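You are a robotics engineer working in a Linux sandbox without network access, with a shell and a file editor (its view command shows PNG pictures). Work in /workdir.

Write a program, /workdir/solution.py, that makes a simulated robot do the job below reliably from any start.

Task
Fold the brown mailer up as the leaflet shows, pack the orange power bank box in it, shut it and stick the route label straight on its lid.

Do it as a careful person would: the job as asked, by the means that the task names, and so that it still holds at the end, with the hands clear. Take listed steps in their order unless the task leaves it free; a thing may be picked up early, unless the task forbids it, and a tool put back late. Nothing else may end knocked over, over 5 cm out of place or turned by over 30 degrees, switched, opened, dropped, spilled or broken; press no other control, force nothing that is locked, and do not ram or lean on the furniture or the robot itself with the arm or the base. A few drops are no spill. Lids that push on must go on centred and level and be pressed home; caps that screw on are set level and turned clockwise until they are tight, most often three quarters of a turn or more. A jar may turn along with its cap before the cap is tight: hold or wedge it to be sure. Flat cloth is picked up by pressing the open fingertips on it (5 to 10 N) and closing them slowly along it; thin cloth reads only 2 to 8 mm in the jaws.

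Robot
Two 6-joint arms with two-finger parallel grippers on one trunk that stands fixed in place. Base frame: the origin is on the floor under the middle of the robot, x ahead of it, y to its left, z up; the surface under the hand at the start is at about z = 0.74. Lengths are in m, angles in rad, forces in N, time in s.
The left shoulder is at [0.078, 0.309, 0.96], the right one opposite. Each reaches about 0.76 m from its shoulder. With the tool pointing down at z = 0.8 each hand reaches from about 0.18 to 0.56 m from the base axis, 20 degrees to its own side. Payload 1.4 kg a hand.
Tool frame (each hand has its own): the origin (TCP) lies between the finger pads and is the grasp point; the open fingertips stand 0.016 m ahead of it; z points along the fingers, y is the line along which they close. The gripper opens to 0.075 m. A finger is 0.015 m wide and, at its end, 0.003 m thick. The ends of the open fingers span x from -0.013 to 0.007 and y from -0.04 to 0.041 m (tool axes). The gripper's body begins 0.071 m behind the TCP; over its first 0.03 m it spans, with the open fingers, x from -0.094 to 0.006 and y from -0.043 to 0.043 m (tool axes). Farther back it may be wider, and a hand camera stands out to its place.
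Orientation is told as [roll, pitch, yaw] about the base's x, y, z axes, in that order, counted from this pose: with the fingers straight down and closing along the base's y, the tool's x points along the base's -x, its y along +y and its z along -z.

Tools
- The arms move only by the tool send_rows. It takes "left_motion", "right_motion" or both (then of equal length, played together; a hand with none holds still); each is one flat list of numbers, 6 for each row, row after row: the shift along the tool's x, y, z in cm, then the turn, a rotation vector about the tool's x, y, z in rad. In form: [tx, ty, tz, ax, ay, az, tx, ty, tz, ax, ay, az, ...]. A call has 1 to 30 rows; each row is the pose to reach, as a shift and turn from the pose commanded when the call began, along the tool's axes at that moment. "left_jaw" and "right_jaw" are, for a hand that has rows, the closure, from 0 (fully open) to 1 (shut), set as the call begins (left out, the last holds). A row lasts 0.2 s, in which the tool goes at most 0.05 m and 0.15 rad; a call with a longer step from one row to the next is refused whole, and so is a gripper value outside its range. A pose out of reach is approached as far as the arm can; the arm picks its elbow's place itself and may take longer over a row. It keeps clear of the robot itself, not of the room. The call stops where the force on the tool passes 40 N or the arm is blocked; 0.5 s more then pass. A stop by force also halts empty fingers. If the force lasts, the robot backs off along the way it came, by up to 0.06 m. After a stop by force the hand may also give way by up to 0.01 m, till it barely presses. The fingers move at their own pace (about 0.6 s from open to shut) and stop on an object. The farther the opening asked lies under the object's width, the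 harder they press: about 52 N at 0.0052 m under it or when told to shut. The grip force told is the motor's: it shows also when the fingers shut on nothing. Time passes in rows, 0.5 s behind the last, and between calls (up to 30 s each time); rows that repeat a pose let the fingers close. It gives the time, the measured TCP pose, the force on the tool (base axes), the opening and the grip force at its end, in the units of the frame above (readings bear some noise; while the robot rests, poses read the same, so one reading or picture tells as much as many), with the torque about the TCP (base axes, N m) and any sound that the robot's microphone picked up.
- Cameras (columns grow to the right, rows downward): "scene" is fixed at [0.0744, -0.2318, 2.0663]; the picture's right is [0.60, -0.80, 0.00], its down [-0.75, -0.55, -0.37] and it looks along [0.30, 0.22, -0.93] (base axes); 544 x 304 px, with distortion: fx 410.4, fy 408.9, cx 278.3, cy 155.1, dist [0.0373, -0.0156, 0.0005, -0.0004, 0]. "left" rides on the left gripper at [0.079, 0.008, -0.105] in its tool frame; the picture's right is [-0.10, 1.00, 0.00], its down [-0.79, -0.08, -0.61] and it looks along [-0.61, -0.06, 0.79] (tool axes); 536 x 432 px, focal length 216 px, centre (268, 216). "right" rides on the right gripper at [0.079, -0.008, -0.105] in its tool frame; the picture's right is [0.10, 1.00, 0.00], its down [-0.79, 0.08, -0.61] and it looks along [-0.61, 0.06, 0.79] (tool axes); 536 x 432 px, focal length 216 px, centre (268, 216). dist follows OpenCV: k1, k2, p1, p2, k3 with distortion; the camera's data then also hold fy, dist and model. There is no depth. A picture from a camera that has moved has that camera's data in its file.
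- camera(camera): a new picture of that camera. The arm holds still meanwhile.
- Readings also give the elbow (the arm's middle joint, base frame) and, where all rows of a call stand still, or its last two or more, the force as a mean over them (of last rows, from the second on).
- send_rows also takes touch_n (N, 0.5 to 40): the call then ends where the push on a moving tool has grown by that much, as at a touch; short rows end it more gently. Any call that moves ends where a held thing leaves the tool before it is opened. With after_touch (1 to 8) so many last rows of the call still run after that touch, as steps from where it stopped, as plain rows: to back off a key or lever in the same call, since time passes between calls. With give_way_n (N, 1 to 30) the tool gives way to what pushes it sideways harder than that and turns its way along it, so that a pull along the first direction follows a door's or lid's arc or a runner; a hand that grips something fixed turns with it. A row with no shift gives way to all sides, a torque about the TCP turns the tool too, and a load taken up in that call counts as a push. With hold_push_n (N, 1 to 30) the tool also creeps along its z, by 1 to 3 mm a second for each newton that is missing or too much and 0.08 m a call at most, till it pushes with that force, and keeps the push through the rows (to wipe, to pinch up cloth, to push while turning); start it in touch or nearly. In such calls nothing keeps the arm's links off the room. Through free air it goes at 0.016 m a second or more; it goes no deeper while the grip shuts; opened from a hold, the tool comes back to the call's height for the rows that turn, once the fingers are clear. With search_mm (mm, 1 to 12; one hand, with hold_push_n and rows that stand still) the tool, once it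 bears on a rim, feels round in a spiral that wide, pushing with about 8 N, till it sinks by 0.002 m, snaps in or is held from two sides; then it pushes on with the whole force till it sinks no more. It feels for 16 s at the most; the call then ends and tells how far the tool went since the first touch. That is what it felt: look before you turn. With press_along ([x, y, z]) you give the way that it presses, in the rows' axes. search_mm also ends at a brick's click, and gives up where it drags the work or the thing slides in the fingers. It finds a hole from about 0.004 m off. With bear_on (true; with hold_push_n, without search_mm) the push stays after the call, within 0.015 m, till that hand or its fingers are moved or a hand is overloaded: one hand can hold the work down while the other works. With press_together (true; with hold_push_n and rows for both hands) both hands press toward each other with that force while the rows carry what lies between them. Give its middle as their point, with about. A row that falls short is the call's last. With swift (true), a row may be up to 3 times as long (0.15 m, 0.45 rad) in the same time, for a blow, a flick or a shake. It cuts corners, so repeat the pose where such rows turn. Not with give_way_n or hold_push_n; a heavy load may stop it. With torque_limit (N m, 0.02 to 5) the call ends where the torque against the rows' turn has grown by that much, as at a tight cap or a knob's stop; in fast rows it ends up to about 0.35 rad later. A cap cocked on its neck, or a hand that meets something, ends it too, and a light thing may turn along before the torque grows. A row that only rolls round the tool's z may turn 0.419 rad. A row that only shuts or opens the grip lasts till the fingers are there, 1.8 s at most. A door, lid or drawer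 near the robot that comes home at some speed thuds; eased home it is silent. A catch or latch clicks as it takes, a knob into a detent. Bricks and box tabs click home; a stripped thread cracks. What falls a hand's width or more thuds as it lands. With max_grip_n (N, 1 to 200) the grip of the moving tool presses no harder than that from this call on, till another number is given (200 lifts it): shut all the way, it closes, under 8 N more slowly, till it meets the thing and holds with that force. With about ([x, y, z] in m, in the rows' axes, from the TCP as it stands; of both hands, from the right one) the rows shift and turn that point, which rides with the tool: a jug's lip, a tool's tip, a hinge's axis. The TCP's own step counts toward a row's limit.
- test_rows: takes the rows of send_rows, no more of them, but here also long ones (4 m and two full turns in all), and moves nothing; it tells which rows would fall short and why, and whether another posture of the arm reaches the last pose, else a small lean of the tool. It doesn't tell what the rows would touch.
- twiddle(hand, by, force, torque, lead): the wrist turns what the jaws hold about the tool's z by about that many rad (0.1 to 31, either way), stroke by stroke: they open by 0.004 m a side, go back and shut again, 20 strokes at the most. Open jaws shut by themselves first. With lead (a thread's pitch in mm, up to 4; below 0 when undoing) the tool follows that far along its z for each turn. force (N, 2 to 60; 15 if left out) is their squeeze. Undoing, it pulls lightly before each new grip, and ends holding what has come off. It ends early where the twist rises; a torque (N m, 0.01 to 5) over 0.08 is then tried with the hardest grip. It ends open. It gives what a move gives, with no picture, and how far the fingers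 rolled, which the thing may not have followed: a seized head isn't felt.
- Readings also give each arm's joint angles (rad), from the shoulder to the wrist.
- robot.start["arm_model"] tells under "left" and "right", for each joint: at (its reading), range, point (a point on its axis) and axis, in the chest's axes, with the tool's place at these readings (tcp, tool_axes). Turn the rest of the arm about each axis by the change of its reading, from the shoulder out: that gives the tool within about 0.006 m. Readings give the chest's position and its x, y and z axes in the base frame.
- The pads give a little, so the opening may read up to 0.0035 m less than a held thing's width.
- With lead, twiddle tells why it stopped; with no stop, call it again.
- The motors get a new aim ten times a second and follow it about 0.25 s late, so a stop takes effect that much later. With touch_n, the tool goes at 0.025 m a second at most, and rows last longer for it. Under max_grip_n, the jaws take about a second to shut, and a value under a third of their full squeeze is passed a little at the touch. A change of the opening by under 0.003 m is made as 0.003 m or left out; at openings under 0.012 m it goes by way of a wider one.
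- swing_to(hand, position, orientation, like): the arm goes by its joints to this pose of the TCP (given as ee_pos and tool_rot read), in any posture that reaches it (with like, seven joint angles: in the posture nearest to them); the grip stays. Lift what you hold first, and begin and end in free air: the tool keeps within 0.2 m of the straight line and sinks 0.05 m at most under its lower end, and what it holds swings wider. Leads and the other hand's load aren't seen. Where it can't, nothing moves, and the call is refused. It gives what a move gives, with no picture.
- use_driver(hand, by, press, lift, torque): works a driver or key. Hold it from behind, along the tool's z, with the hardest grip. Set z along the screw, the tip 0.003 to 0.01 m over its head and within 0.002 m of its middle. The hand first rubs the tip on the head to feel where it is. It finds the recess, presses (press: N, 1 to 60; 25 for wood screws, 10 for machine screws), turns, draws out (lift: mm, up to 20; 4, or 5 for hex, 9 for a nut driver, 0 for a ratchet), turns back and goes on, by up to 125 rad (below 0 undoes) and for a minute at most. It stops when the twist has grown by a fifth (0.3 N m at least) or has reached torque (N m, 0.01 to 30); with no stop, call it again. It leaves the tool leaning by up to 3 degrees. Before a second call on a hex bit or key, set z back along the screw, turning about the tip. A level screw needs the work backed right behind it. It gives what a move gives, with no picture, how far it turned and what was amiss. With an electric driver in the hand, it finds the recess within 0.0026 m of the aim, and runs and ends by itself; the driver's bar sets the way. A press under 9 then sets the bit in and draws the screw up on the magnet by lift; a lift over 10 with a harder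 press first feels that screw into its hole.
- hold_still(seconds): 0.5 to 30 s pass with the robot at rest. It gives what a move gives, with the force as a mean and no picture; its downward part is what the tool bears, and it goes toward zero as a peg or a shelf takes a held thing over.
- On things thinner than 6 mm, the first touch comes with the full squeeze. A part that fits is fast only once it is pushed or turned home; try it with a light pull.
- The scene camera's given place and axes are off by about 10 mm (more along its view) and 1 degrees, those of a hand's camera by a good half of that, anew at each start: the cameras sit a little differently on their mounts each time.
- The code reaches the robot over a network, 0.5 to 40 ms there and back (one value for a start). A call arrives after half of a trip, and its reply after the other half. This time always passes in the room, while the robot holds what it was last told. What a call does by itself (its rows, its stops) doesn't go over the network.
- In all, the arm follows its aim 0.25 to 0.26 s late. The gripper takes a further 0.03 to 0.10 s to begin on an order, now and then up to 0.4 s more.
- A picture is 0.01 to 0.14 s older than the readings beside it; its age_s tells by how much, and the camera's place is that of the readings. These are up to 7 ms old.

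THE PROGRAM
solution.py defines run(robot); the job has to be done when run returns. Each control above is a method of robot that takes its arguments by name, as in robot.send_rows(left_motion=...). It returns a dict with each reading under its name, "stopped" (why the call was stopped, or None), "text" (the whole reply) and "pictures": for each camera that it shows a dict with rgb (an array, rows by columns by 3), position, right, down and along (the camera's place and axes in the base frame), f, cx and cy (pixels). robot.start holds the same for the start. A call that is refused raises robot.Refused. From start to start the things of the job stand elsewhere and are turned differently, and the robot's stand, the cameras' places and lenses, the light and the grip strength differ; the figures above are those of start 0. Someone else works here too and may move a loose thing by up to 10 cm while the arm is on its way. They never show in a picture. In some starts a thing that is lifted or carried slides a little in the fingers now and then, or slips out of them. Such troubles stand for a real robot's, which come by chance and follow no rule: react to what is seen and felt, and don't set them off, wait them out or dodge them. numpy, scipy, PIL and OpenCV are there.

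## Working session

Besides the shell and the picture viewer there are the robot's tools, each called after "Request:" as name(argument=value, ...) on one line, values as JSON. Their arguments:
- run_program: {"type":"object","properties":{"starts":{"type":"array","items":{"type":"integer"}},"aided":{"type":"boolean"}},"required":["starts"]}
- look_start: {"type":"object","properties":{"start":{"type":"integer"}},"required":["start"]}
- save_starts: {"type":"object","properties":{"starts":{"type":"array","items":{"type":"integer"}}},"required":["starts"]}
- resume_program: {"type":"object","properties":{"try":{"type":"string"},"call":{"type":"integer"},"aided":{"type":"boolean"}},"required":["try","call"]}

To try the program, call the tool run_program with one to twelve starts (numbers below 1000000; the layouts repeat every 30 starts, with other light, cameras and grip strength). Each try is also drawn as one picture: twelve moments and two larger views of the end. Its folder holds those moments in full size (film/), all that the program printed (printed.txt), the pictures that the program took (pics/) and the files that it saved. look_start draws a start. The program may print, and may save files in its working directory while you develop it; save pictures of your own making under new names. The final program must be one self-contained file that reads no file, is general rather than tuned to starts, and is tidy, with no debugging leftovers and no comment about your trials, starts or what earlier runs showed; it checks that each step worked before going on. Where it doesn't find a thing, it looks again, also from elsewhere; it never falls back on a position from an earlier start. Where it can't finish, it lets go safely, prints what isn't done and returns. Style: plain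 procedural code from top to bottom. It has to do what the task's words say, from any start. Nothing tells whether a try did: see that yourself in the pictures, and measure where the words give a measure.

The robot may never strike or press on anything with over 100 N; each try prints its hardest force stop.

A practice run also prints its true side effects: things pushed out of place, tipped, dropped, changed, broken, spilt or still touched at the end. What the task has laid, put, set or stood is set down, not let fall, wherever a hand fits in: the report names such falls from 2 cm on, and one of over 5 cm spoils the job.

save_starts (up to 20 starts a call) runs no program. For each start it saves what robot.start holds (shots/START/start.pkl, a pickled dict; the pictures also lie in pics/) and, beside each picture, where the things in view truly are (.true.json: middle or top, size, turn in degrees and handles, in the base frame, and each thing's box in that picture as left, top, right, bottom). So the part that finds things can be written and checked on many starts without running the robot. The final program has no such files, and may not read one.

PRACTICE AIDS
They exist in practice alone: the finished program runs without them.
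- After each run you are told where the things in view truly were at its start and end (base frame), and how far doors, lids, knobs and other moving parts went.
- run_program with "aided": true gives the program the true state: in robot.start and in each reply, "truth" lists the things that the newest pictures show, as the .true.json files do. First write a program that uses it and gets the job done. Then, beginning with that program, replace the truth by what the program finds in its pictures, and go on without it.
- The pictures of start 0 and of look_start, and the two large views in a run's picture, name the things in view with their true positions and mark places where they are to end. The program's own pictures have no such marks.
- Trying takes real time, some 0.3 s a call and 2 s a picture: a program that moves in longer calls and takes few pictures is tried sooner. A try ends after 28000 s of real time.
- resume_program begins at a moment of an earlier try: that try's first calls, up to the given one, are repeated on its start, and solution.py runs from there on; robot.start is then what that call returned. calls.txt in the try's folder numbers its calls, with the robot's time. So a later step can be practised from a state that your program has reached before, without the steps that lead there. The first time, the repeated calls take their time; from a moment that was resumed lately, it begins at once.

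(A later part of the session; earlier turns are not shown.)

```bash
cd /workdir; cat src/d_vision.py src/e_calibrate.py
```

```text
# ---------------------------------------------------------------- seeing the mailer

def list_edges():
    """Points along the panels' edges on the flat blank, their outward normals and their panels."""
    points, normals, owners = [], [], []
    for index, name in enumerate(NAMES):
        outline = np.array(PANELS[name][3], float)
        for a, b in zip(outline, np.roll(outline, -1, 0)):
            length = np.linalg.norm(b - a)
            if length > 7.5:
                for t in np.linspace(3 / length, 1 - 3 / length, int(length / 4)):
                    points.append([*(a + (b - a) * t), CARD / 2])
                    normals.append([(b - a)[1] / length, (a - b)[0] / length, 0])
                    owners.append(index)
    return np.array(points), np.array(normals), np.array(owners)


def draw_blank():
    """A map of the flat blank, a pixel a millimetre, that tells the panel at each place."""
    plan = np.full((560, 560), -1, np.int16)
    for index, name in enumerate(NAMES):
        cv2.fillPoly(plan, [np.round((np.array(PANELS[name][3]) + 279.5) * 16).astype(np.int32)], index, shift=4)
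    return plan


def list_carriers():
    """carriers[i, j] tells whether the crease of panel j moves panel i."""
    carriers = np.eye(len(NAMES), dtype=bool)
    for i, name in enumerate(NAMES[1:], 1):
        carriers[i] |= carriers[NAMES.index(PANELS[name][0])]
    return carriers


EDGE_POINTS, EDGE_NORMALS, EDGE_OWNERS = list_edges()
PLAN = draw_blank()
CARRIERS = list_carriers()


def lens_pose(picture):
    u, _, vt = np.linalg.svd(np.array([picture['right'], picture['down'], picture['along']]).T)
    return pose(np.array(picture['position']) * 1e3, u @ vt)


def view_of(picture, camera, T):
    return SimpleNamespace(camera=camera, T=T, rgb=np.asarray(picture['rgb'], np.float32),
                           focal=np.array([picture['f'], picture.get('fy', picture['f'])]),
                           centre=np.array([picture['cx'], picture['cy']]) - 0.5,
                           dist=np.array(picture.get('dist', [0.0] * 5)))


def look(camera):
    """Take a picture; it comes with the best guess of where the camera was."""
    picture = S.robot.camera(camera=camera)['pictures'][camera]
    return view_of(picture, camera, S.scene if camera == 'scene' else tool_pose(camera) @ S.arm[camera].mount)


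def project(view, points):
    """Pixels and depths of points."""
    local = (points - view.T[:3, 3]) @ view.T[:3, :3]
    depth = np.maximum(local[..., 2], 1)
    x, y = np.clip(local[..., 0] / depth, -3, 3), np.clip(local[..., 1] / depth, -3, 3)
    k1, k2, p1, p2, k3 = view.dist
    r = np.minimum(x * x + y * y, 1)
    grow = 1 + r * (k1 + r * (k2 + r * k3))
    bent = [x * grow + 2 * p1 * x * y + p2 * (r + 2 * x * x), y * grow + p1 * (r + 2 * y * y) + 2 * p2 * x * y]
    return np.stack(bent, -1) * view.focal + view.centre, local[..., 2]


def sample(image, pixels):
    """Values at pixels, in between them too; 0 outside the picture."""
    where = [pixels[..., 1], pixels[..., 0]]
    if image.ndim == 2:
        return map_coordinates(image, where, order=1)
    return np.stack([map_coordinates(image[..., k], where, order=1) for k in range(image.shape[2])], -1)


def is_card(rgb):
    r, g, b = np.moveaxis(rgb + 1, -1, 0)
    return (r > 1.08 * g) & (r < 1.62 * g) & (g > 1.33 * b) & (r > 58)


def is_table(rgb):
    r, g, b = np.moveaxis(rgb + 1, -1, 0)
    return (g > 1.35 * r) & (b > 1.2 * r) & (b < 1.45 * g) & (g > 22)


def first_hits(poses, eye, points):
    """Along rays from the eye through points: the first panel met (or -1), and how far away it is."""
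    rays = unit(points - eye)
    local = inverse(poses)
    origins = local[:, :3, :3] @ eye + local[:, :3, 3]
    directions = rays @ np.swapaxes(local[:, :3, :3], 1, 2)
    reach = (CARD / 2 - origins[:, 2:]) / (directions[..., 2] + 1e-9)
    places = np.clip(origins[:, None, :2] + directions[..., :2] * reach[..., None] + 280, 0, 559).astype(int)
    reach[(PLAN[places[..., 1], places[..., 0]] != np.arange(len(poses))[:, None]) | (reach < 0)] = np.inf
    return np.where(np.isfinite(reach.min(0)), reach.argmin(0), -1), reach.min(0)


def visible_edges(view, box, folds):
    """The edge points that a view shows: place, panel, pixel, outward direction in the picture, and what is behind."""
    poses = np.array(list(panel_poses(folds, box).values()))
    eye, R = view.T[:3, 3], poses[EDGE_OWNERS, :3, :3]
    points = np.einsum('nij,nj->ni', R, EDGE_POINTS) + poses[EDGE_OWNERS, :3, 3]
    normals, faces = np.einsum('nij,nj->ni', R, EDGE_NORMALS), R[:, :, 2]
    facing = ((eye - points) * faces).sum(1)
    points = points - faces * (np.sign(facing * ((eye - points) * normals).sum(1)) * CARD / 2)[:, None]
    across = unit(np.cross(np.cross(normals, faces), points - eye))
    across *= np.sign((across * normals).sum(1))[:, None]
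    pixels, depth = project(view, points)
    distance = np.linalg.norm(points - eye, axis=1)
    _, nearest = first_hits(poses, eye, points)
    behind, beyond = first_hits(poses, eye, points + across * np.maximum(4, 3 * depth / view.focal[0])[:, None])
    along = unit(project(view, points + np.cross(normals, faces))[0] - pixels + 1e-9)
    outward = along[:, ::-1] * [1, -1]
    outward *= np.sign((outward * (project(view, points + across)[0] - pixels)).sum(1))[:, None]
    size = np.array(view.rgb.shape[1::-1])
    keep = (depth > 30) & (nearest > distance - 8) & (pixels > 2).all(1) & (pixels < size - 3).all(1)
    keep &= (behind < 0) | (beyond > distance + 10)
    return SimpleNamespace(points=points[keep], owners=EDGE_OWNERS[keep], pixels=pixels[keep],
                           outward=outward[keep], clear=behind[keep] < 0)


def measure_edges(view, edges, reach):
    """How far outward of each edge point, in pixels, the picture goes from card to table; and where it does."""
    offsets = np.arange(-reach - 3, reach + 3.01, 0.5)
    colours = sample(view.rgb, edges.pixels[:, None] + edges.outward[:, None] * offsets[:, None])
    warmth = colours[..., 0] - 0.8 * colours[..., 1]
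    step = warmth[:, 4:-8] - warmth[:, 8:-4]
    fitting = is_card(colours[:, :-12]) & is_table(colours[:, 12:]) & edges.clear[:, None]
    k = (step * fitting / (1 + (offsets[6:-6] / reach) ** 2))[:, 1:-1].argmax(1) + 1
    n = np.arange(len(k))
    a, b, c = step[n, k - 1], step[n, k], step[n, k + 1]
    return offsets[k + 6] + 0.25 * np.clip((a - c) / np.minimum(a - 2 * b + c, -1e-6), -2, 2), fitting[n, k] & (b > 8)


def edge_rates(view, edges, box, folds):
    """How the edges move outward in the picture with the camera's twist, the mailer's twist and its creases."""
    here = edges.points
    gradient = np.stack([((project(view, here + 0.1 * axis)[0] - edges.pixels) * edges.outward).sum(1) / 0.1
                         for axis in (X, Y, Z)], -1)
    camera = -np.c_[gradient, np.cross(here - view.T[:3, 3], gradient)]
    whole = np.c_[gradient, np.cross(here - box[:3, 3], gradient)]
    creases = [np.cross(here - apply(T, CREASE[name]), gradient) @ T[:3, :3] @ np.cross(OUTWARD[name], Z)
               for name, T in panel_poses(folds, box).items()]
    return camera, np.c_[whole, (np.radians(creases).T * CARRIERS[edges.owners])[:, 1:]]


def spreads(mm, degrees):
    return np.maximum(np.r_[np.broadcast_to(mm, 3), np.radians(np.broadcast_to(degrees, 3))], 1e-5)


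def fit_mailer(views, box, folds, box_spread, fold_spread, camera_spread, reaches=(12, 8, 6, 4, 3, 3)):
    """Fit the mailer's pose, its creases and the cameras' poses to the edges in some views.

    The spreads say how far each may be from what is given. The views' poses are changed in place.
    """
    spread = np.r_[box_spread, [fold_spread.get(name, 0.3) for name in NAMES[1:]], np.tile(camera_spread, len(views))]
    shared, guesses, x = 5 + len(NAMES), [view.T for view in views], np.zeros(len(spread))
    fit = SimpleNamespace(box=box, folds=dict(folds))
    for reach in reaches:
        rates, misses, owners, expected = [], [], [], []
        for i, view in enumerate(views):
            edges = visible_edges(view, fit.box, fit.folds)
            miss, found = measure_edges(view, edges, reach)
            rate = np.zeros((len(miss), len(x)))
            rate[:, shared + 6 * i:shared + 6 * i + 6], rate[:, :shared] = edge_rates(view, edges, fit.box, fit.folds)
            rates.append(rate[found])
            misses.append(miss[found])
            owners.append(edges.owners[found])
        J, miss, step = np.vstack(rates), np.concatenate(misses), np.zeros(len(x))
        for scale in (reach / 2, reach / 3, reach / 5, reach / 6):
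            weight = 0.5 / (1 + ((miss - J @ step) / scale) ** 2) / max(1, reach / 4) ** 2
            information = (J.T * weight) @ J + np.diag(spread ** -2.0)
            step = np.linalg.solve(information, J.T @ (weight * miss) - x / spread ** 2)
        x += step
        fit.box = nudged(box, x[:6])
        fit.folds = {name: folds[name] + change for name, change in zip(NAMES[1:], x[6:])}
        for i, view in enumerate(views):
            view.T = nudged(guesses[i], x[shared + 6 * i:shared + 6 * i + 6])
    good = np.abs(miss - J @ step) < 0.8
    fit.count, fit.share = good.sum(), good.sum() / max(len(good), 1)
    fit.counts = dict(zip(NAMES, np.bincount(np.concatenate(owners)[good], minlength=len(NAMES))))
    fit.covariance = np.linalg.inv(information)
    return fit


def search_mailer(view, box, folds, shifts, yaws):
    """Of all these shifts over the table and turns of the mailer, the one that best matches its outline."""
    blur = max(1.0, 0.4 * np.diff(shifts[:2])[0] * view.focal[0] / np.linalg.norm(view.T[:3, 3] - box[:3, 3]))
    card, table = (cv2.GaussianBlur(mask.astype(np.float32), (0, 0), blur) for mask in (is_card(view.rgb), is_table(view.rgb)))
    grid = np.stack(np.meshgrid(shifts, shifts, [0]), -1).reshape(-1, 1, 3)
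    best = (-1, box)
    for yaw in yaws:
        turned = nudged(box, np.r_[0, 0, 0, Z * np.radians(yaw)])
        edges = visible_edges(view, turned, folds)
        pick = np.flatnonzero(edges.clear)[::3]
        pixels, margin = project(view, edges.points[pick] + grid)[0], edges.outward[pick] * (1 + 1.5 * blur)
        score = (sample(card, pixels - margin) * (sample(table, pixels + margin) + 0.3 - 0.3 * sample(card, pixels + margin))).sum(1)
        if score.max() > best[0]:
            best = (score.max(), nudged(turned, np.r_[grid[score.argmax(), 0], 0, 0, 0]))
    return best[1], best[0]


# ---------------------------------------------------------------- calibrating the arms on the flat blank

FINGERTIPS = np.array([[5.5, -39.4, 16], [5.5, 39.4, 16]])     # the corners that the hand's camera sees
ZERO_SPREAD = np.array([8, 12, 12, 60, 30, 50]) * 1e-3


def wake_up(robot):
    S.robot, S.arm = robot, {}
    S.scene = lens_pose(robot.start['pictures']['scene'])
    S.box, S.folds = pose([0, 0, -1e4]), {name: 0.0 for name in NAMES[1:]}
    S.feeder = S.bank = S.leaflet = None
    S.carrying = False
    for hand in HANDS:
        S.arm[hand] = SimpleNamespace(foot=FOOT[hand], zero=np.zeros(6), sag=SAG, friction=FRICTION, lost=False)
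    take_readings(robot.start)
    for hand in HANDS:
        arm = S.arm[hand]
        arm.mount = arm.given_mount = inverse(told_pose(hand, arm.read)) @ lens_pose(robot.start['pictures'][hand])
        restart_from_readings(hand)
        arm.lost = True


def viewing_postures(hand, count):
    """Postures, as unlike as may be, from which the hand's camera sees much of the blank."""
    random = np.random.default_rng(1)
    n = 3000
    tilt, bearing, roll = 45 * np.sqrt(random.random(n)), random.uniform(0, 360, n), random.uniform(0, 360, n)
    R = turn(Z, bearing) @ turn(Y, tilt) @ turn(Z, roll) @ DOWN
    middle = apply(S.box, [0, 50, 0])
    T = pose(middle + random.uniform([-220, -250, 95], [120, 250, 190], (n, 3)), R)
    q = posture(hand, T)
    camera = T @ S.arm[hand].mount
    usable = joint_margin(q) > 0.15
    usable &= (unit(middle - camera[:, :3, 3]) * (camera[:, :3, :3] @ unit([0, -0.3, 1]))).sum(1) > cos(27)
    q = q[usable]
    q = q[clearance(hand, q, OPEN, obstacles()) > 35]
    if len(q) < count:
        raise Failed(f'the {hand} hand cannot look at the blank')
    scaled, chosen = q * [1.5, 0.7, 0.7, 1, 1.5, 1], [q[:, 5].argmin()]
    while len(chosen) < count:
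        chosen.append(np.linalg.norm(scaled[:, None] - scaled[chosen], axis=2).min(1).argmax())
    return sorted(q[chosen], key=lambda p: p[5])


def find_fingertips(views):
    """The pixels of the open fingertips: the ends of what never shows card in the hand's pictures."""
    warmth = np.max([cv2.GaussianBlur(view.rgb[..., 0] - view.rgb[..., 2], (0, 0), 0.7) for view in views], 0)
    guesses = project(SimpleNamespace(**{**vars(views[0]), 'T': S.arm[views[0].camera].mount}), FINGERTIPS)[0]
    tips = []
    for guess in guesses:
        grid = guess + np.stack(np.meshgrid(np.arange(-40, 40, 0.25), np.arange(-35, 45, 0.25)), -1)
        patch = sample(warmth, grid)
        _, parts = cv2.connectedComponents((patch < 0.55 * np.percentile(patch, 70) + 5).astype(np.uint8))
        finger = parts == np.bincount(parts[-1], weights=parts[-1] > 0).argmax()
        rows, columns = np.nonzero(finger)
        end = rows < rows.min() + 8
        if rows.min() == 0 or not 8 < end.sum() / 4 < 80:
            return None
        tips.append([grid[0, 0, 0] + columns[end].mean() / 4, grid[rows.min(), 0, 1]])
    return np.array(tips)


def solve_calibration(sightings, tips, blank):
    """Find the arms' errors, the cameras' mounts and the blank's pose that explain all the sightings.

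    With the tool down in front of its shoulder, an arm reads its position nearly right, whatever its errors.
    """
    trusted = {hand: pose(np.array([[300, 300, 800], [450, 300, 800], [350, 300, 950]]) * [1, -SIDE[hand], 1], DOWN)
               for hand in HANDS}

    def unpack(x):
        for hand, part in zip(HANDS, x[3:].reshape(2, -1)):
            arm = S.arm[hand]
            arm.zero, arm.sag = part[:6] * ZERO_SPREAD, SAG * (1 + 0.2 * part[6:12])
            arm.mount = nudged(arm.given_mount, part[12:18] * spreads(7, 1))
            arm.foot = nudged(FOOT[hand], part[18:] * spreads([20, 10, 10], [0.2, 0.4, 0]) - [0, 0, 0, 0, 0.015, 0])
        return on_table(*(blank[:2, 3] + 25 * x[:2]), yaw_of(blank) + 1.5 * x[2])

    def misses(x):
        box, parts = unpack(x), [x]
        for hand in HANDS:
            q = motor_angles(hand, trusted[hand])
            parts.append((forward(hand, q + misreading(hand, q)) - trusted[hand])[:, :3, 3].ravel() / 3)
            own = [s for s in sightings if s.view.camera == hand]
            if own:
                read = np.array([s.read for s in own])
                tools = forward(hand, read + misreading(hand, read) - BACKLASH * np.array([s.heading for s in own]))
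                cameras = blank @ inverse(box) @ tools @ S.arm[hand].mount
                parts += [s.whiten @ difference(camera, s.view.T) for s, camera in zip(own, cameras)]
            if tips.get(hand) is not None:
                lens = SimpleNamespace(**{**vars(own[0].view), 'T': S.arm[hand].mount})
                parts.append((project(lens, FINGERTIPS)[0] - tips[hand]).ravel() * 1.5)
        return np.concatenate(parts)

    result = least_squares(misses, np.zeros(51), loss='soft_l1', f_scale=2, max_nfev=20)
    box = unpack(result.x)
    for hand in HANDS:
        S.arm[hand].q = S.arm[hand].aim + misreading(hand, S.arm[hand].aim)
    return box, np.sqrt(np.mean(result.fun ** 2))


def sight_blank(hand, blank):
    """Where the hand's camera is, told by the blank's outline; None if that is not plain to see."""
    view = look(hand)
    found, _ = search_mailer(view, S.box, S.folds, np.arange(-64, 65, 8), (-8, -4, 0, 4, 8))
    view.T = blank @ inverse(found) @ view.T
    fit = fit_mailer([view], blank, S.folds, spreads(0, 0), {}, spreads(25, 7), (20, 14, 10, 6, 4, 3, 3))
    arm = S.arm[hand]
    lag = arm.aim + arm.lead - arm.read
    if fit.count < 70 or fit.share < 0.85 or np.abs(lag).max() > 0.06:
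        return None
    covariance = fit.covariance[-6:, -6:] + np.diag(spreads(0.7, 0.15) ** 2)
    return SimpleNamespace(view=view, read=arm.read, heading=np.sign(arm.lead), lag=lag,
                           whiten=np.linalg.inv(np.linalg.cholesky(covariance)))


def calibrate():
    blank, sightings, tips = S.box, [], {}
    for hand in HANDS:
        for q in viewing_postures(hand, 10):
            travel(hand, q, OPEN)
            sighting = sight_blank(hand, blank)
            if sighting:
                sightings.append(sighting)
                if len(sightings) % 3 == 1:
                    S.box, _ = solve_calibration(sightings, tips, blank)
        own = [s for s in sightings if s.view.camera == hand]
        tips[hand] = find_fingertips([s.view for s in own]) if len(own) > 4 else None
        S.arm[hand].friction = np.median([FRICTION, FRICTION] + [np.abs(s.lag) for s in own], 0)
        park(hand)
    S.box, misfit = solve_calibration(sightings, tips, blank)
    return sightings, tips, misfit
```

```bash
cd /workdir; cat ops.py harness.py dry.py solution.py sheet.py tmp/q.py
```

```text
"""dev: candidate operations"""
from harness import *
LEN={'front':59.7,'tuck':54.1}
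def crease_frame(name,box=None,folds=None):
    out=OUTWARD[name]
    return panel_poses(folds or S.folds,S.box if box is None else box)[PANELS[name][0]]@pose(CREASE[name],np.array([out,np.cross(Z,out),Z]).T)
def ray(a): return np.array([cos(a),0,sin(a)])
def across(a,side,lean=0): return pointing(-ray(a)*cos(lean)+Y*sin(lean),side*Y)
def Q(h,w): return posture(h,pose_of(w))
def shifted(w,d,push=None): return way(w.p+d,w.R,w.tip,w.push if push is None else push)
def strain(h):
    arm=S.arm[h]; e=arm.aim+arm.lead-arm.read; return (e*1e3).astype(int)
def tips(h,name='front'):
    g=S.arm[h].gap; T=inverse(crease_frame(name,true_box()))@tool_pose(h); return '%d %s %.1f gap %.1f F %.1f'%(S.robot.n,name,true_folds()[name],g,S.arm[h].squeeze),apply(T,[[0,g/2,16],[0,-g/2,16]]).ravel()
def ease(h,ways,gap=0,blocks=None,other=None,detail=False):
    """least room (mm) along waypoints"""
    q=posture(h,np.array([pose_of(w) for w in ways])); m=joint_margin(q).min()
    if m<0: return -100+m
    aims=motor_aims(h,q,TIP,np.array([w.push for w in ways])); m=min(m,joint_margin(aims).min(),(q[:,2].min()-.55)/3)
    b=arm_balls(h,q,gap); a=arm_balls(h,aims,gap); body=(b[0][:,6:],b[1][6:])
    s=[150*m,gap_to_trunk(a).min()-8,gap_to_table(body).min()+8,gap_to_blocks(b,obstacles()).min()-5]
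    if blocks: s.append(gap_to_blocks(body,blocks).min()+8)
    if other: s.append(min(gap_to_balls(b,other).min(),gap_to_balls(a,other).min())-8)
    return np.round(s) if detail else min(s)
def choose(f,cost=lambda **k:0,**opts):
    best=max(((min(f(**k),25)-cost(**k),i,k) for i,k in enumerate(dict(zip(opts,v)) for v in itertools.product(*opts.values()))),key=lambda x:x[0])
    print('   chose',{k:v for k,v in best[2].items() if len(opts[k])>1},'%.0f'%f(**best[2])); return best[2]
def held(name,r,v,side,lean,a,P=0,box=None,folds=None):
    return placed(crease_frame(name,box,folds),[way(Y*v+r*ray(a),across(a,side,lean),push=(0,0,-P))])[0]
def between(A,B,t,turns=0):
    return on_table(*(A[:2,3]*(1-t)+B[:2,3]*t),yaw_of(A)+t*(wrap(yaw_of(B)-yaw_of(A))+360*turns))
def anchor(name,v,side,lean,t,gap,z,P,b,outer=0.,N=0):
    R=across(90+t,side,lean); tip=np.array([0,-side*(gap/2+1.25*(1+np.sign(t))),16]); shift=np.array([0,side*outer*gap,0])
    return placed(crease_frame(name),[way(Y*v+[-b-1.25*(1+np.sign(t)),0,z]+R@shift,R,tip+shift,(-N,0,-P))])[0]
def land(h,name,v,side,lean,t,P):
    G=LEN[name]+15.3; b=11.8; W=lambda z,P=0,o=0:anchor(name,v,side,lean,t,G,z,P,b,o)
    travel(h,Q(h,W(35)),G); move({h:[W(6)]},40); settle(h,.7); move({h:[W(-3),W(1.5,P,.2*(t<0))]},30)
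def pinch(h,name,v,side,lean):
    L=LEN[name]; t0=max(-2.3,min(S.folds[name]-8,0)); land(h,name,v,side,lean,t0,17); c=L+6.3
    W=lambda t,gap,z=1.5,P=17,o=0:anchor(name,v,side,lean,t,gap,z,P,7.8,o)
    move({h:[W(t0,c,o=.2*(t0<0))]*2},jaws={h:L+2.3}); print(*tips(h,name)[:1],end='; ')
    move({h:[W(t0+t,c-t/15) for t in (4,10,18,25,32)]},40); wait(5); print(*tips(h,name)[:1],end='; ')
    move({h:[W(t0+32,c,P=4),W(t0+32,75,50,0)]},jaws={h:75}); wait(1); show('off'); sync()
def gather(h,name,v,side,lean):
    L=LEN[name]; land(h,name,v,side,lean,0,12)
    for g,b in ((L+1,9),(L-5,7),(L-12,5),(L-22,4),(18,4)):
        move({h:[anchor(name,v,side,lean,0,g+1,1.5,12,b,N=3)]}); set_jaws(h,g); print('%.0f/%.0fN'%(true_folds()[name],S.arm[h].squeeze),end=' ')
    move({h:[held(name,3,v,side,lean,90)]},40); set_jaws(h,0,25); wait(.5); print(*tips(h,name)); S.folds[name]=90; show('gripped',h)
def drop(h,name,v,side,lean):
    F=crease_frame(name); w=held(name,5,v,side,lean,90); move({h:[w]},40); set_jaws(h,75,200); move({h:[shifted(w,F[:3,0]*14),shifted(w,F[:3,0]*14+Z*65)]},80); S.folds[name]=50
def seize_ways(name,v,side,lean,e,depth=24):
    F=crease_frame(name); r=LEN[name]-depth; R=across(e,side,lean); p=Y*v+r*ray(S.folds[name])
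    return placed(F,[way(p+(depth+15)*ray(e),R),way(p,R)])
def seize(h,name,v,side,lean,e,depth=24):
    a,b=seize_ways(name,v,side,lean,e,depth); travel(h,Q(h,a),45); settle(h); move({h:[b]},60); set_jaws(h,0,25); wait(.5); show('seized gap %.1f'%S.arm[h].gap,h)
def flap_ways(name,v,side,lean): return [anchor(name,v,side,lean,t,70,1.5,17,10) for t in (0,32)]
def overfold(h,name,v,side,lean,top,seconds):
    r=LEN[name]-24; A=np.linspace(90,top,5); move({h:[held(name,r,v,side,lean,a,2) for a in A]},60); show('over',h); wait(seconds); show('held')
    S.folds[name]=.735*top-17; move({h:[held(name,r,v,side,lean,a,1) for a in np.linspace(top,S.folds[name],5)]},60); show('back',h)
def let_go(h,gap=30,back=45):
    T=forward(h,S.arm[h].q); set_jaws(h,gap,200); move({h:[way(apply(T,[0,0,16-back]),T[:3,:3])]},80)
def bank_way(T,side,lean,up=0): return placed(T,[way([0,0,-7+up],pointing(-Z*cos(lean)+X*sin(lean),side*X))])[0]
def move_bank(h,goal):
    T=S.bank[0]; S.bank=None
    k=choose(lambda side,lean,flip:ease(h,[bank_way(B,side,lean,u) for B in (T,goal@pose([0,0,0],turn(Z,flip))) for u in (0,60)],70),lambda lean,**k:.1*abs(lean),side=[1,-1],lean=[-25,-12,0,12,25],flip=[0,180])
    goal=goal@pose([0,0,0],turn(Z,k.pop('flip'))); W=lambda B,u:bank_way(B,up=u,**k)
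    travel(h,Q(h,W(T,55)),75); settle(h); move({h:[W(T,0)]},60); set_jaws(h,0,15); wait(.5); print('bank gap',S.arm[h].gap,S.arm[h].squeeze)
    move({h:[W(T,60)]},80); travel(h,Q(h,W(goal,60))); move({h:[W(goal,6)]},60); move({h:[W(goal,-3)]},25); let_go(h,75,55); S.bank=(goal,np.array([55,25,15.]))
def balls_of(h,w,gap): return arm_balls(h,Q(h,w),gap)
def search(room,tries=300,**options):
    """An option is a list of values or a tuple (low, best, high)."""
    random=np.random.default_rng(0); spans={n:o for n,o in options.items() if isinstance(o,tuple)}
    def score(k): return min(room(**k),25)-sum(8*abs(k[n]-o[1])/(o[2]-o[0]) for n,o in spans.items())
    best=(-1e9,None)
    for i in range(tries):
        k={n:o[random.integers(len(o))] if n not in spans else o[1] if i<8 else random.uniform(o[0],o[2]) for n,o in options.items()}
        if i>tries/2 or (i>tries/4 and i%2): k={**best[1],**{n:float(np.clip(best[1][n]+random.normal(0,(o[2]-o[0])/8)*(random.random()<.5),o[0],o[2])) for n,o in spans.items()}}
        best=max(best,(score(k),k),key=lambda b:b[0])
        if best[0]>24: break
    print('   chose',{n:round(v) if n in spans else v for n,v in best[1].items() if len(options[n])>1},'%.0f'%room(**best[1])); return best[1]
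def insist(h,most=12):
    arm=S.arm[h]; T=tool_pose(h); lacking=arm.q-posture(h,T); d=np.linalg.norm(apply(forward(h,arm.q),TIP)-apply(T,TIP)); print('   insist %.1f'%d)
    if d>1.5: send({h:[arm.aim+lacking*min(1,most/d)]})
def straddle_way(v,side,lean,z=1.5,P=12,t=3): return anchor('front',v,side,lean,t,75,z,P,25)
def prop_ways(v,side,lean,e=56):
    return placed(crease_frame('front'),[way(Y*v+[x,0,z],across(a,side,lean),push=(0,0,-P)) for x,z,a,P in ((-22,85,70,0),(-33,40,66,0),(-36,5,e,0),(-36,-2,e,0),(-36,3,e,12))])
def press_back(kh,kp,h='left',o='right'):
    P=plough_ways(kh['v']*-1,**kp,top=142); H=prop_ways(**kh); travel(h,Q(h,P[1]),0)
    travel(o,Q(o,H[0]),0); move({o:H[1:]},50); show('hold',o)
    move({h:P[2:5]},70)
    drive(h,P[5:]+P[-1:]*2,25); show('over',h); print(strain(h)); wait(9); show('held')
    move({h:[P[8],P[7],P[6],shifted(P[5],0,np.zeros(3))]},60)
    move({h:[shifted(P[5],-P[5].R[:,2]*40+40*Z,np.zeros(3))]}); move({o:H[2::-1]}); show('off')
def carry_ways(v,side,lean,goal,turns=0):
    a=S.folds['front']; return [held('front',36,v,side,lean,a,box=pose(4*Z)@between(S.box,goal,t,turns)) for t in np.linspace(0,1,7)]+[held('front',36,v,side,lean,a,1,box=goal)]
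def turn_box(goal,hands=HANDS):
    k=search(lambda h,**k:min(ease(h,seize_ways('front',**k,e=S.folds['front']),30,panel_blocks(S.folds,S.box)[2:5])-8,ease(h,carry_ways(**k,goal=goal),0),ease(h,carry_ways(**k,goal=goal)[-1:],0,panel_blocks(S.folds,goal)[2:5])-8),h=list(hands),v=[-28,28],side=[1,-1],lean=(-35,0,35)); h=k.pop('h'); park(OTHER[h])
    seize(h,'front',**k,e=S.folds['front']); move({h:carry_ways(**k,goal=goal)},80); S.box=goal; show('carried',h); let_go(h); show('off'); sync()
SIGN={'+':1,'-':-1}
def holder(m,lean=30,v=50): s=SIGN[m]; return dict(v=-s*v,side=-s,lean=s*lean)
def hold(o,m):
    k=holder(m); seize(o,'front',**k,e=S.folds['front']); move({o:[held('front',36,**k,a=86,P=5)]},40); S.folds['front']=86
def ear_ways(wall,m,top=142,e=55):
    s=SIGN[m]; name=wall+' ear'+m; T=panel_poses(S.folds,S.box)[wall]@pose(CREASE[name]); up=OUTWARD[wall]; out=s*X
    R=S.box[:3,:3]@pointing(-out*cos(e)-Z*sin(e),Z); d=lambda a:T[:3,:3]@(out*cos(a)+Z*sin(a)); o=apply(T,-5*up)
    w=[way(o+r*d(0)+b*d(-90)+z*Z,R) for r,b,z in ((75,18,40),(34,15,0))]
    return w+[way(o+33*d(a)+6*d(a-90),R,push=d(a+90)*a/70) for a in np.linspace(15,top,7)]
def fold_ear(h,wall,m):
    P=ear_ways(wall,m); travel(h,Q(h,P[0]),0); move({h:P[1:5]},70); drive(h,P[5:]+P[-1:],10); show('over',h); wait(8)
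    e=shifted(P[6],0,np.zeros(3)); move({h:[P[7],e,shifted(e,S.box[:3,0]*SIGN[m]*45+20*Z)]},70); show('off'); sync()
def roll_ways(m,lean=35):
    s=SIGN[m]; F=crease_frame('outer'+m); side=-s; l=s*lean; W=lambda p,e,share,gap=0,push=(0,0,0):way(p,across(e,side,l*share),[0,side*(gap/2+1.3)*(gap>0),16],push)
    def under(a,b):
        p=59*ray(a)+6.8*ray(a+b/2)+33*ray(a+b); return p+4*ray(a+b-90)
    L=lambda a,r:r*ray(a)+3*ray(a-90)
    return [placed(F,w) for w in ([W([150,0,35],40,0),W([140,0,4],40,0)],[W([102,0,2],40,0)],
        [W(under(a,b),36,t,0,ray(a+b+90)*a/60) for a,b,t in ((15,5,0),(30,15,.1),(45,25,.3),(58,38,.5))],
        [W(L(a,r),e,t,40,p) for a,r,e,t,p in ((62,52,35,.6,(-1,0,0)),(80,48,48,.8,(-2,0,0)),(89,47,65,1,(-2,0,-1)),(90,42,90,1,(-1,0,-3)))],
        [W(L(90,30),90,1,28,(-1,0,-3))],[W(L(90,20),90,1,16,(0,0,-2))],[W(L(90,18),90,1,9,(0,0,-1))])]
def roll(h,o,m):
    P=roll_ways(m); k=holder(m); travel(h,Q(h,P[0][0]),0); move({h:P[0][1:]},60); settle(h)
    move({o:[held('front',36,**k,a=66,box=pose(32*Z)@S.box)]},50); show('lifted')
    move({h:P[1]},60); move({o:[held('front',36,**k,a=86,box=pose(4*Z)@S.box),held('front',36,**k,a=86,P=6)]},50); show('down',h)
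    move({h:P[2]},60); show('up',h)
    move({h:P[3][:1]},60,{h:40},max_grip_n=200); show('open',h); move({h:P[3][1:3]},50); show('r1',h); move({h:P[3][3:]},50); show('r2',h); snap()
    move({h:P[4]},30,{h:28}); show('r3',h); move({h:P[5]},30,{h:16}); show('r4 %.1f %.0fN'%(S.arm[h].gap,S.arm[h].squeeze),h)
    move({h:P[6]},30); set_jaws(h,0,35); wait(2); show('r5 %.1f %.0fN'%(S.arm[h].gap,S.arm[h].squeeze),h)
    let_go(h,26,60); show('off'); sync()
def plough_ways(v,side,lean0,lean1,top=134):
    F=crease_frame('back',folds={**S.folds,'back':0}); V=Y*v
    w=[way(V+[x,0,z],across(e,side,l)) for x,z,e,l in ((235,70,32,lean0),(195,55,22,lean0),(130,42,15,(lean0+lean1)/2),(31,38,10,lean1))]
    w+=[way(V+47*ray(a)+4.5*ray(a-90),across(10+(a-60)*.42,side,lean1),push=ray(a+90)*(a-50)/17) for a in np.linspace(70,top,6)]
    return placed(F,w)
def back_off(h):
    T=forward(h,S.arm[h].q); move({h:[way(apply(T,TIP)-25*T[:3,2]+45*Z,T[:3,:3])]},80,{h:min(75,S.arm[h].gap+25)},max_grip_n=200)
def retry(h,f,*a,**k):
    for i in range(3):
        try: return f(h,*a,**k)
        except Failed as e: print('RETRY',S.robot.n,f.__name__,str(e)[:80]); back_off(h); wait(1); sync()
    raise Failed('gave up')
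"""dev only: truth helpers, snapshots for resume, dry run"""
import pickle,glob,copy,sys,time
import core
from core import *
np.set_printoptions(precision=1,suppress=True,linewidth=200)
TN={'front':'front wall','back':'back wall','lid':'lid','tuck':'tuck flap'}
for m,s in (('+','right '),('-','left ')):
    for a,b in (('front ear','front ear'),('back ear','back ear'),('outer','outer wall'),('top','wall top'),('inner','inner wall'),('wing','lid wing')): TN[a+m]=s+b
class Spy:
    def __init__(s,rb): s.rb=rb; s.start=rb.start; s.Refused=rb.Refused; s.n=0; s.truth={}; s.fresh=set(); s.pics=[]; s.snaps={}; s.take(rb.start); s.t=0
    def take(s,r):
        if 'left_finger_force' in r: s.last=r
        if r.get('truth'): s.fresh={t['name'] for t in r['truth']}
        for t in r.get('truth',[]): s.truth[t['name']]=t
        s.t=r.get('t',getattr(s,'t',0))
    def __getattr__(s,name):
        def f(**k):
            r=getattr(s.rb,name)(**k); s.n+=name!='test_rows'; s.take(r)
            if 'left_contact_force' in r and hasattr(S,'arm') and not getattr(S,'dry',0): open('log.txt','a').write('%d %s '%(s.n,name)+' | '.join('%s F%s push%s lag%s'%(h[0],np.round(r[h+'_contact_force']).astype(int),np.round(S.arm[h].push).astype(int),((S.arm[h].aim+S.arm[h].lead-np.array(r[h+'_joint angles'])[JOINTS])*1e3).astype(int)) for h in HANDS if h+'_motion' in k or name!='send_rows')+'\n')
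            for l in r.get('text','').split('\n'):
                if 'sound' in l or 'heard' in l: print('   ',s.n,l)
            if name=='camera':
                c=k['camera']; p=dict(r['pictures'][c]); s.pics.append(dict(n=s.n,camera=c,picture=p,T=S.scene if c=='scene' else tool_pose(c)@S.arm[c].mount,truth=copy.deepcopy(s.truth),fresh=set(s.fresh),box=S.box,folds=dict(S.folds),arm=copy.deepcopy(S.arm)))
            return r
        return f
def begin(robot,res=None):
    spy=Spy(robot)
    if not res: wake_up(spy); return spy
    d=pickle.load(open(glob.glob(f'/workdir/runs/{res[0]}*/snaps.pkl')[0],'rb'))[res[1]]
    S.carrying=False; vars(S).update(d['S']); S.robot=spy; spy.n=res[1]; spy.truth={**d['truth'],**spy.truth}
    old={h:S.arm[h].read for h in HANDS}; take_readings(robot.start); a,b=true_folds(d['truth']),true_folds()
    e=[max(np.abs(old[h]-S.arm[h].read).max() for h in HANDS)*1e3,np.abs(true_box()-true_box(d['truth']))[:3,3].max(),max(abs(a[k]-b[k]) for k in a)]
    if max(np.array(e)/[10,3,4])>1: print('REPLAY DIFFERS',np.array(e))
    if e[0]>25 and not getattr(S,'dry',0): raise Failed('diverged')
    return spy
def snap(tag=''):
    r=S.robot; r.snaps[r.n]=copy.deepcopy(dict(S={k:v for k,v in vars(S).items() if k!='robot'},truth=r.truth)); print('== snap',r.n,tag,'t=%.0f'%r.t,flush=True); save()
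def save(): pickle.dump(S.robot.snaps,open('snaps.pkl','wb')); pickle.dump(S.robot.pics,open('pics.pkl','wb'))
def true_box(T=None):
    t=(T or S.robot.truth)['brown mailer']; return on_table(*np.array(t['centre'][:2])*1e3,t['yaw'])
def true_folds(T=None): T=T or S.robot.truth; return {k:T.get('brown mailer '+TN[k],{}).get('now',0.) for k in NAMES[1:]}
def block(t,size): return pose(np.array(t['centre'])*1e3,turn(Z,t['yaw'])),np.array(size)/2
def true_room():
    T=S.robot.truth; S.leaflet=(pose([800,100,840]),np.array([160,450,110]))
    if 'orange power bank box' in T: S.bank=block(T['orange power bank box'],(110,50,30))
    if 'route label' in T:
        t=T['route label']; S.feeder=(on_table(*np.array(t['centre'][:2])*1e3,t['yaw'])@pose([0,32,38]),np.array([62,75,38]))
def sync():
    if not getattr(S,'dry',0): S.box=true_box()@getattr(S,'bias',np.eye(4)); S.folds=true_folds()
    if S.robot.truth['brown mailer']['tilt']>8 and not getattr(S,'dry',0): raise Failed('tilted')
def show(tag,h=None,tip=TIP):
    r=S.robot; t=r.truth['brown mailer']; b=(inverse(S.box)@[*np.array(t['centre'])*1e3,1])[:3]-[0,0,1.5]
    f=' '.join(f"{''.join(w[0] for w in k.split()) if ' ' in k else k[:2].rstrip('+-')}{k[-1] if k[-1] in '+-' else ''}={v:.0f}"+('' if 'brown mailer '+TN[k] in r.fresh else '?') for k,v in true_folds().items() if abs(v)>1.5)
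    print(r.n,tag,'' if h is None else np.round(apply(inverse(S.box)@tool_pose(h),tip)).astype(int),f,'| box',np.round(b).astype(int),'%.0f'%wrap(t['yaw']-yaw_of(S.box)),t['tilt'] or '',flush=True)
def guarded(f):
    def run(robot):
        try: f(robot)
        except Failed as e:
            import traceback; print('FAILED',[(x.name,x.lineno) for x in traceback.extract_tb(e.__traceback__)][1:4],e)
        finally: save()
    return run
import sys,os,pickle,json,runpy,glob,traceback
import harness
from harness import *
class Mock:
    class Refused(Exception): pass
    def __init__(s,n,res=None):
        st=pickle.load(open(f'/workdir/shots/{n}/start.pkl','rb')); st['truth']=json.load(open(f'/workdir/shots/{n}/pics/000_scene.true.json'))['things']
        s.start=st; s.r=dict(st); s.r['text']=''; s.t=0; s.seen={0}; s.gap={h:75 for h in HANDS}
        s.T={h:pose(np.array(st[h+'_ee_pos'])*1e3,Rotation.from_euler('xyz',st[h+'_tool_rot']).as_matrix()@DOWN) for h in HANDS}
        if res:
            d=pickle.load(open(glob.glob(f'/workdir/runs/{res[0]}*/snaps.pkl')[0],'rb'))[int(res[1])]; s.r['truth']=list(d['truth'].values())
            S.arm=d['S']['arm']; s.T={h:d['S']['arm'][h].command for h in HANDS}; s.gap={h:d['S']['arm'][h].gap for h in HANDS}
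            for h in HANDS: s.set(h,s.T[h])
            s.start=dict(s.r)
    def warn(s,t):
        l=str([f.lineno for f in traceback.extract_stack() if 'solution' in f.filename or f.filename.endswith('ops.py')])
        if l not in s.seen: s.seen.add(l); so.write('!! '+l+t+'\n')
    def set(s,h,T):
        s.T[h]=T; q=motor_angles(h,T); o=OTHER[h]
        if joint_margin(q)<-.006: s.warn(f'range {h} {np.round(q,2).tolist()}'); return
        b=arm_balls(h,q,s.gap[h]); g=gap_to_trunk(b); d=gap_to_balls(b,arm_balls(o,motor_angles(o,s.T[o]),s.gap[o]))
        if g<0 or d<0: s.warn(f'{h} trunk {g:.0f} hands {d:.0f}')
        if hasattr(S,'arm') and h in S.arm and hasattr(S.arm[h],'aim') and s.last: T=told_pose(h,S.arm[h].aim); q=S.arm[h].aim
        s.r[h+'_ee_pos']=list(T[:3,3]/1e3); s.r[h+'_tool_rot']=list(Rotation.from_matrix(T[:3,:3]@DOWN).as_euler('xyz')); s.r[h+'_joint angles']=list(np.insert(q,2,0)); s.r[h+'_finger_gap']=max(s.gap[h],2)/1e3
    last=False
    def swing_to(s,hand,position,orientation,like=None): s.set(hand,pose(np.array(position)*1e3,Rotation.from_euler('xyz',orientation).as_matrix()@DOWN)); return s.out(2)
    def out(s,t): s.t+=t; s.r['t']=s.t; return dict(s.r)
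    def send_rows(s,**k):
        T0=dict(s.T); R={h:np.reshape(k[h+'_motion'],(-1,6)) for h in HANDS if h+'_motion' in k}; n=len(next(iter(R.values())))
        for h in R: s.gap[h]=(1-k[h+'_jaw'])*75 if h+'_jaw' in k else s.gap[h]
        for i in range(n):
            s.last=i==n-1
            for h in R: s.set(h,T0[h]@pose(R[h][i,:3]*10,from_rotvec(R[h][i,3:])))
        return s.out(n*.2+.5)
    def hold_still(s,seconds): return s.out(seconds)
    def camera(s,camera): return dict(s.r)
so=sys.stdout
if __name__=='__main__':
    os.makedirs('tmp/dry',exist_ok=True); m=Mock(int(sys.argv[1]),sys.argv[2:]); os.chdir('tmp/dry'); S.dry=True
    class Q:
        def write(s,t):
            if 'FAILED' in t: s.on=1
            if getattr(s,'on',0): so.write(t)
        def flush(s): pass
    if not os.environ.get('V'): sys.stdout=Q()
    runpy.run_path('/workdir/solution.py')['run'](m)
    so.write(f'dry end t={m.t:.0f}\n')
import sys; sys.path.insert(0,'/workdir')
from ops import *
@guarded
def run(robot):
    begin(robot,('060_start22',157)); h='left'; o='right'
    turn_box(on_table(400,60,-90)); snap(); look('scene')
    travel(h,Q(h,ear_ways('front','-')[0]),0); hold(o,'-')
    for w in ('front','back'): print(ease(h,ear_ways(w,'-'),0,panel_blocks(S.folds,S.box),arm_balls(o,S.arm[o].q,3),True)); fold_ear(h,w,'-')
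    snap(); look(h); look(o)
    for P in roll_ways('-'): print(ease(h,P,20,None,arm_balls(o,S.arm[o].q,3),True))
    roll(h,o,'-'); snap(); look(h); look(o)
import sys,glob
from PIL import Image, ImageDraw
def sheet(fs,out='tmp/a.png',cols=3,scale=1.0,crop=None):
    ims=[]
    for f in fs:
        a=Image.open(f).convert('RGB')
        if ('left' in f or 'right' in f) and a.size==(536,432): a=a.rotate(180)
        if crop: a=a.crop(crop)
        if scale!=1: a=a.resize((int(a.width*scale),int(a.height*scale)),Image.LANCZOS)
        ImageDraw.Draw(a).text((3,3),f.split('/')[-1],fill=(255,0,0)); ims.append(a)
    w=max(a.width for a in ims); h=max(a.height for a in ims)
    cols=min(cols,len(ims))
    W=Image.new('RGB',(w*cols,h*((len(ims)+cols-1)//cols)))
    for i,a in enumerate(ims): W.paste(a,((i%cols)*w,(i//cols)*h))
    W.save(out)
if __name__=='__main__':
    import argparse
    p=argparse.ArgumentParser(); p.add_argument('fs',nargs='+'); p.add_argument('-c',type=int,default=3); p.add_argument('-s',type=float,default=1); p.add_argument('-o',default='tmp/a.png'); p.add_argument('-k',type=int,nargs=4)
    a=p.parse_args(); sheet(a.fs,a.o,a.c,a.s,a.k)
import sys; sys.path.insert(0,'/workdir')
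from ops import *
def load(run,n):
    d=pickle.load(open(glob.glob(f'/workdir/runs/{run}*/snaps.pkl')[0],'rb'))[n]; vars(S).update(d['S']); return d
```

```bash
cd /workdir; ls runs/061_start22 runs/061_start22/pics runs/061_start22/film; cat runs/061_start22/log.txt | head -120
```

```text
runs/061_start22:
calls.txt
film
film.png
log.txt
pics
pics.pkl
printed.txt
snaps.pkl
solution.py

runs/061_start22/film:
00_281s.png
01_297s.png
02_313s.png
03_313s.png
04_335s.png
05_351s.png
06_372s.png
07_392s.png
08_416s.png
09_416s.png
10_439s.png
11_442s.png

runs/061_start22/pics:
212_scene.json
212_scene.png
243_left.json
243_left.png
244_right.json
244_right.png
266_left.json
266_left.png
267_right.json
267_right.png
158 send_rows r F[ 1  1 -4] push[0 0 0] lag[-17  -7 -25  14  12 -28]
159 send_rows l F[-6 10  0] push[0 0 0] lag[  6  10  -3 -23  36  19]
160 send_rows l F[-3  9  0] push[0 0 0] lag[  4   8   3 -24  15  14]
161 send_rows l F[ 4 -7 -2] push[0 0 0] lag[  4 -46  34  14 -23 -16]
162 send_rows l F[ 4 -9 -2] push[0 0 0] lag[  6 -47  30 -37 -16  17]
163 send_rows l F[ 5 -7 -2] push[0 0 0] lag[  4 -47  30 -34  22  10]
164 send_rows l F[ 0 -2  3] push[0 0 0] lag[ -8  19  18 -31  15 -17]
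165 send_rows l F[-2  1  2] push[0 0 0] lag[ -7  12  18 -21  13 -11]
166 hold_still l F[-2  0  3] push[0 0 0] lag[ -7  12  18 -21  13 -11] | r F[ 0  1 -3] push[0 0 0] lag[-14  -6 -18  10  12 -21]
167 send_rows l F[-1  0  8] push[ 0  0 -1] lag[ -5  25  14 -16 -23 -12]
168 send_rows l F[ 0 -1  3] push[ 0  0 -1] lag[ -4  15  14 -16 -14 -12]
169 send_rows l F[ 3 -4 -2] push[0 0 0] lag[ -3 -17  14  38 -14 -14]
171 send_rows l F[-4 -1  2] push[0 0 0] lag[-129  159   -8  -57 -108  400]
172 send_rows l F[-2 -1  2] push[0 0 0] lag[-11  21  -4 -24 -21  14]
173 send_rows r F[ 0 -1  3] push[0 0 0] lag[  9  19  21 -34 -18 -14]
174 send_rows r F[ 5  3 -2] push[0 0 0] lag[  9 -29  17 -24  20  18]
175 send_rows r F[ 1  0 -5] push[0 0 0] lag[  9 -25 -24  27  13  13]
176 send_rows r F[ 1  0 -4] push[0 0 0] lag[  7 -25 -20 -25 -18 -23]
177 send_rows r F[-5 -4  2] push[0 0 0] lag[ -6  19 -19 -28 -17 -14]
178 send_rows r F[-4 -4  3] push[0 0 0] lag[ -4  19 -16 -13 -14 -11]
179 hold_still l F[-2 -1  2] push[0 0 0] lag[ -9  19  -4 -22 -19  10] | r F[-4 -3  2] push[0 0 0] lag[ -4  19 -16 -13 -14 -11]
180 send_rows r F[-5 -2  6] push[ 0  0 -5] lag[ -8  44   5  70  -9 -15]
181 send_rows l F[ 0  1 -5] push[0 0 0] lag[  6 -12 -21  24 -16  12]
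182 send_rows l F[-6  1  3] push[ 0 -1  0] lag[  8  23 -33   5 -30  21]
183 send_rows l F[-5  2  3] push[ 0 -1  0] lag[  8  22 -13 -42 -32  19]
184 send_rows l F[-3  1  3] push[ 0 -1  0] lag[ 13  19 -14 -25 -31  17]
185 send_rows l F[ 6  4 -3] push[-1 -1  0] lag[  9 -21  18 -21 -30  12]
186 send_rows l F[ 6  2 -3] push[-2 -1  0] lag[ 14 -24  15 -16  15  14]
187 send_rows l F[ 0  2 -3] push[-2 -1  0] lag[ 13 -24 -21  -9  11  11]
188 hold_still l F[ 0  1 -4] push[-2 -1  0] lag[ 13 -22 -16  -9   9  11] | r F[-4 -2  7] push[ 0  0 -5] lag[ -1  41  12  60   3 -12]
189 send_rows l F[ 0 -1 -4] push[0 0 0] lag[-10 -28 -12  29  18 -29]
190 send_rows l F[-7 -1  1] push[0 0 0] lag[  1  26 -30  34 -22 -28]
191 send_rows l F[ 6  4 -4] push[ 0 -1  0] lag[ 17 -27  22  -9 -23  14]
192 send_rows l F[ 7  5 -4] push[ 0 -1  0] lag[ 17 -30  12 -14 -27  13]
193 send_rows l F[ 6  3 -4] push[ 0 -1  0] lag[ 15 -34  20 -42 -28  26]
194 send_rows l F[-6  3  2] push[ 1 -1  0] lag[ 13  22 -28 -39   8  26]
195 send_rows l F[-7  2  3] push[ 2 -1  0] lag[ 12  26 -26 -38  12  23]
196 send_rows l F[0 1 4] push[ 2 -1  0] lag[  5  27  15  22 -26 -21]
197 hold_still l F[0 0 3] push[ 2 -1  0] lag[  2  25  10  17 -20 -20] | r F[-4 -2  7] push[ 0  0 -5] lag[  0  39  16  54   6 -10]
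198 send_rows l F[-1 -2 -4] push[0 0 0] lag[ -6 -26 -33  44  19 -29]
201 send_rows l F[-6 -5  1] push[0 0 0] lag[ -6  29 -23  25 -19 -18]
202 send_rows l F[1 2 2] push[0 0 0] lag[  7  32   4 -26 -17  14]
203 send_rows l F[-6 -3  4] push[0 0 0] lag[  6  28 -19 -18  20 -21]
204 send_rows l F[-6 -2  3] push[0 0 0] lag[  6  28 -16  27 -24 -17]
205 send_rows l F[-1  0  2] push[0 0 0] lag[  6  26   8  20 -20 -12]
206 send_rows r F[ 5  4 -1] push[0 0 0] lag[  7 -31  17 -55  32 -21]
207 send_rows l F[ 5  6 -5] push[0 0 0] lag[ 12 -25   4 -21 -25  23]
208 send_rows r F[-4 -3 14] push[ 0  0 -6] lag[-11  70  20  59   8  20]
209 send_rows l F[ 4  4 -3] push[ 0 -1  0] lag[ 16 -33  13 -54  13  43]
210 send_rows l F[1 4 3] push[ 0 -1  0] lag[ 13  12  14 -51  13  31]
211 send_rows l F[-2  3 -4] push[ 0 -2 -1] lag[ 10 -16 -15  30  24  13]
212 send_rows l F[-3  4  3] push[ 0 -1 -3] lag[  3  30  -4  58  13 -15]
213 send_rows l F[ 0 -1  7] push[ 0 -1 -3] lag[-10  34  32  11 -37 -22]
214 send_rows l F[-5 -2 17] push[ 0  0 -2] lag[-22  55  36  -8  10 -26]
215 send_rows l F[ 2 -4  4] push[ 0  0 -1] lag[-18   4  33 -18  -6 -33]
216 send_rows l F[ 0 -4  5] push[ 0  0 -1] lag[-14   5  29 -16  -5 -20]
217 hold_still l F[ 3 -3  2] push[ 0  0 -1] lag[-13   5  29 -16  -6 -17] | r F[-4 -3 14] push[ 0  0 -6] lag[-6 68 24 59 14  8]
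218 send_rows l F[ 1 -4  0] push[ 0  0 -1] lag[-14   5  29  -4   8 -19]
219 send_rows l F[ 6 -2 -2] push[0 0 0] lag[ 10 -27  25  45  14  19]
```

```bash
cd /workdir; cat runs/061_start22/printed.txt; python sheet.py runs/061_start22/pics/24*.png runs/061_start22/pics/26*.png -c 2 -s 1.3
```

```text
   chose {'h': 'left', 'v': -28, 'side': -1, 'lean': 30} 23
166 seized gap 2.5 [-29 -62  28] fr=66 ba=79 li=-3 | box [2 1 0] -1 
167 carried [-33 -72  29] fr=69 ba=78 li=-3 | box [-3 -9  0] 1 
169 off  fr=69 ba=78 li=-3 | box [-2 -9  0] 1 
== snap 169  t=351
179 seized gap 2.9 [ 48 -63  34] fr=69 ba=78 li=-3? | box [-1  1  0] 1 
[ 42.  82.  33. 158.   9.  50.]
187 over [-63 -26  28] fr=86 ba=77 li=-3? fe-=142 | box [0 4 0] 0 
189 off  fr=86 ba=77 li=-3? fe-=78 | box [0 4 0] 0 
[ 44. 149.  30.  62.   6.  77.]
196 over [-60  35  33] fr=86 ba=65 li=-4 fe-=78 be-=138 | box [ 0 -1  0] 0 
198 off  fr=86 ba=65 li=-4? fe-=78 be-=79 | box [ 0 -1  0] 0 
== snap 198  t=412
[ 51. 119.  17. 102. 239.]
[ 57. 120.  15.  98. 210.]
[ 57.  93.  35.  99. 114.]
[ 47.  60.  70. 169.   9.]
[ 74.  60.  63. 202.  16.]
[ 70.  62.  53. 202.  24.]
[ 69.  65.  51. 202.  28.]
206 lifted  fr=58 ba=65 li=-4? fe-=78 be-=79 | box [ 6 -9 16] 1 10
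208 down [-192   -3    1] fr=86 ba=65 li=-4? fe-=78 be-=79 ou-=5 to-=3 in-=3 | box [ 8 -3  0] 0 
209 up [-123   -9   86] fr=86 ba=65 li=-4? fe-=85 be-=79 ou-=60 to-=7 in-=6 | box [ 9 -3  0] 0 
210 open [-103  -10   57] fr=86 ba=65 li=-4? fe-=88 be-=86 ou-=82 to-=4 in-=3 | box [ 9 -3  0] -1 
211 r1 [-63   1  65] fr=86 ba=65 li=-4? fe-=93 be-=94 ou-=91 to-=59 in-=18 | box [ 9 -2  0] -1 
212 r2 [-59   4  45] fr=86 ba=65 li=-4? fe-=90 be-=95 ou-=90 to-=68 in-=57 | box [ 9 -2  0] -1 
== snap 212  t=432
213 r3 [-66   4  33] fr=86 ba=65 li=-4? fe-=90 be-=92 ou-=90 to-=62 in-=89 | box [ 9 -2  0] -1 
214 r4 17.6 14N [-72   4  31] fr=86 ba=65 li=-4? fe-=89 be-=89 ou-=89 to-=59 in-=107 | box [ 9 -2  0] -1 
217 r5 9.5 27N [-76   4  31] fr=86 ba=65 li=-4? fe-=90 be-=90 ou-=90 to-=53 in-=123 | box [ 9 -2  0] -1 
219 off  fr=86 ba=65 li=-4? fe-=85 be-=79 ou-=62 to-=35 in-=74 | box [ 9 -2  0] -1 
== snap 219  t=442
```

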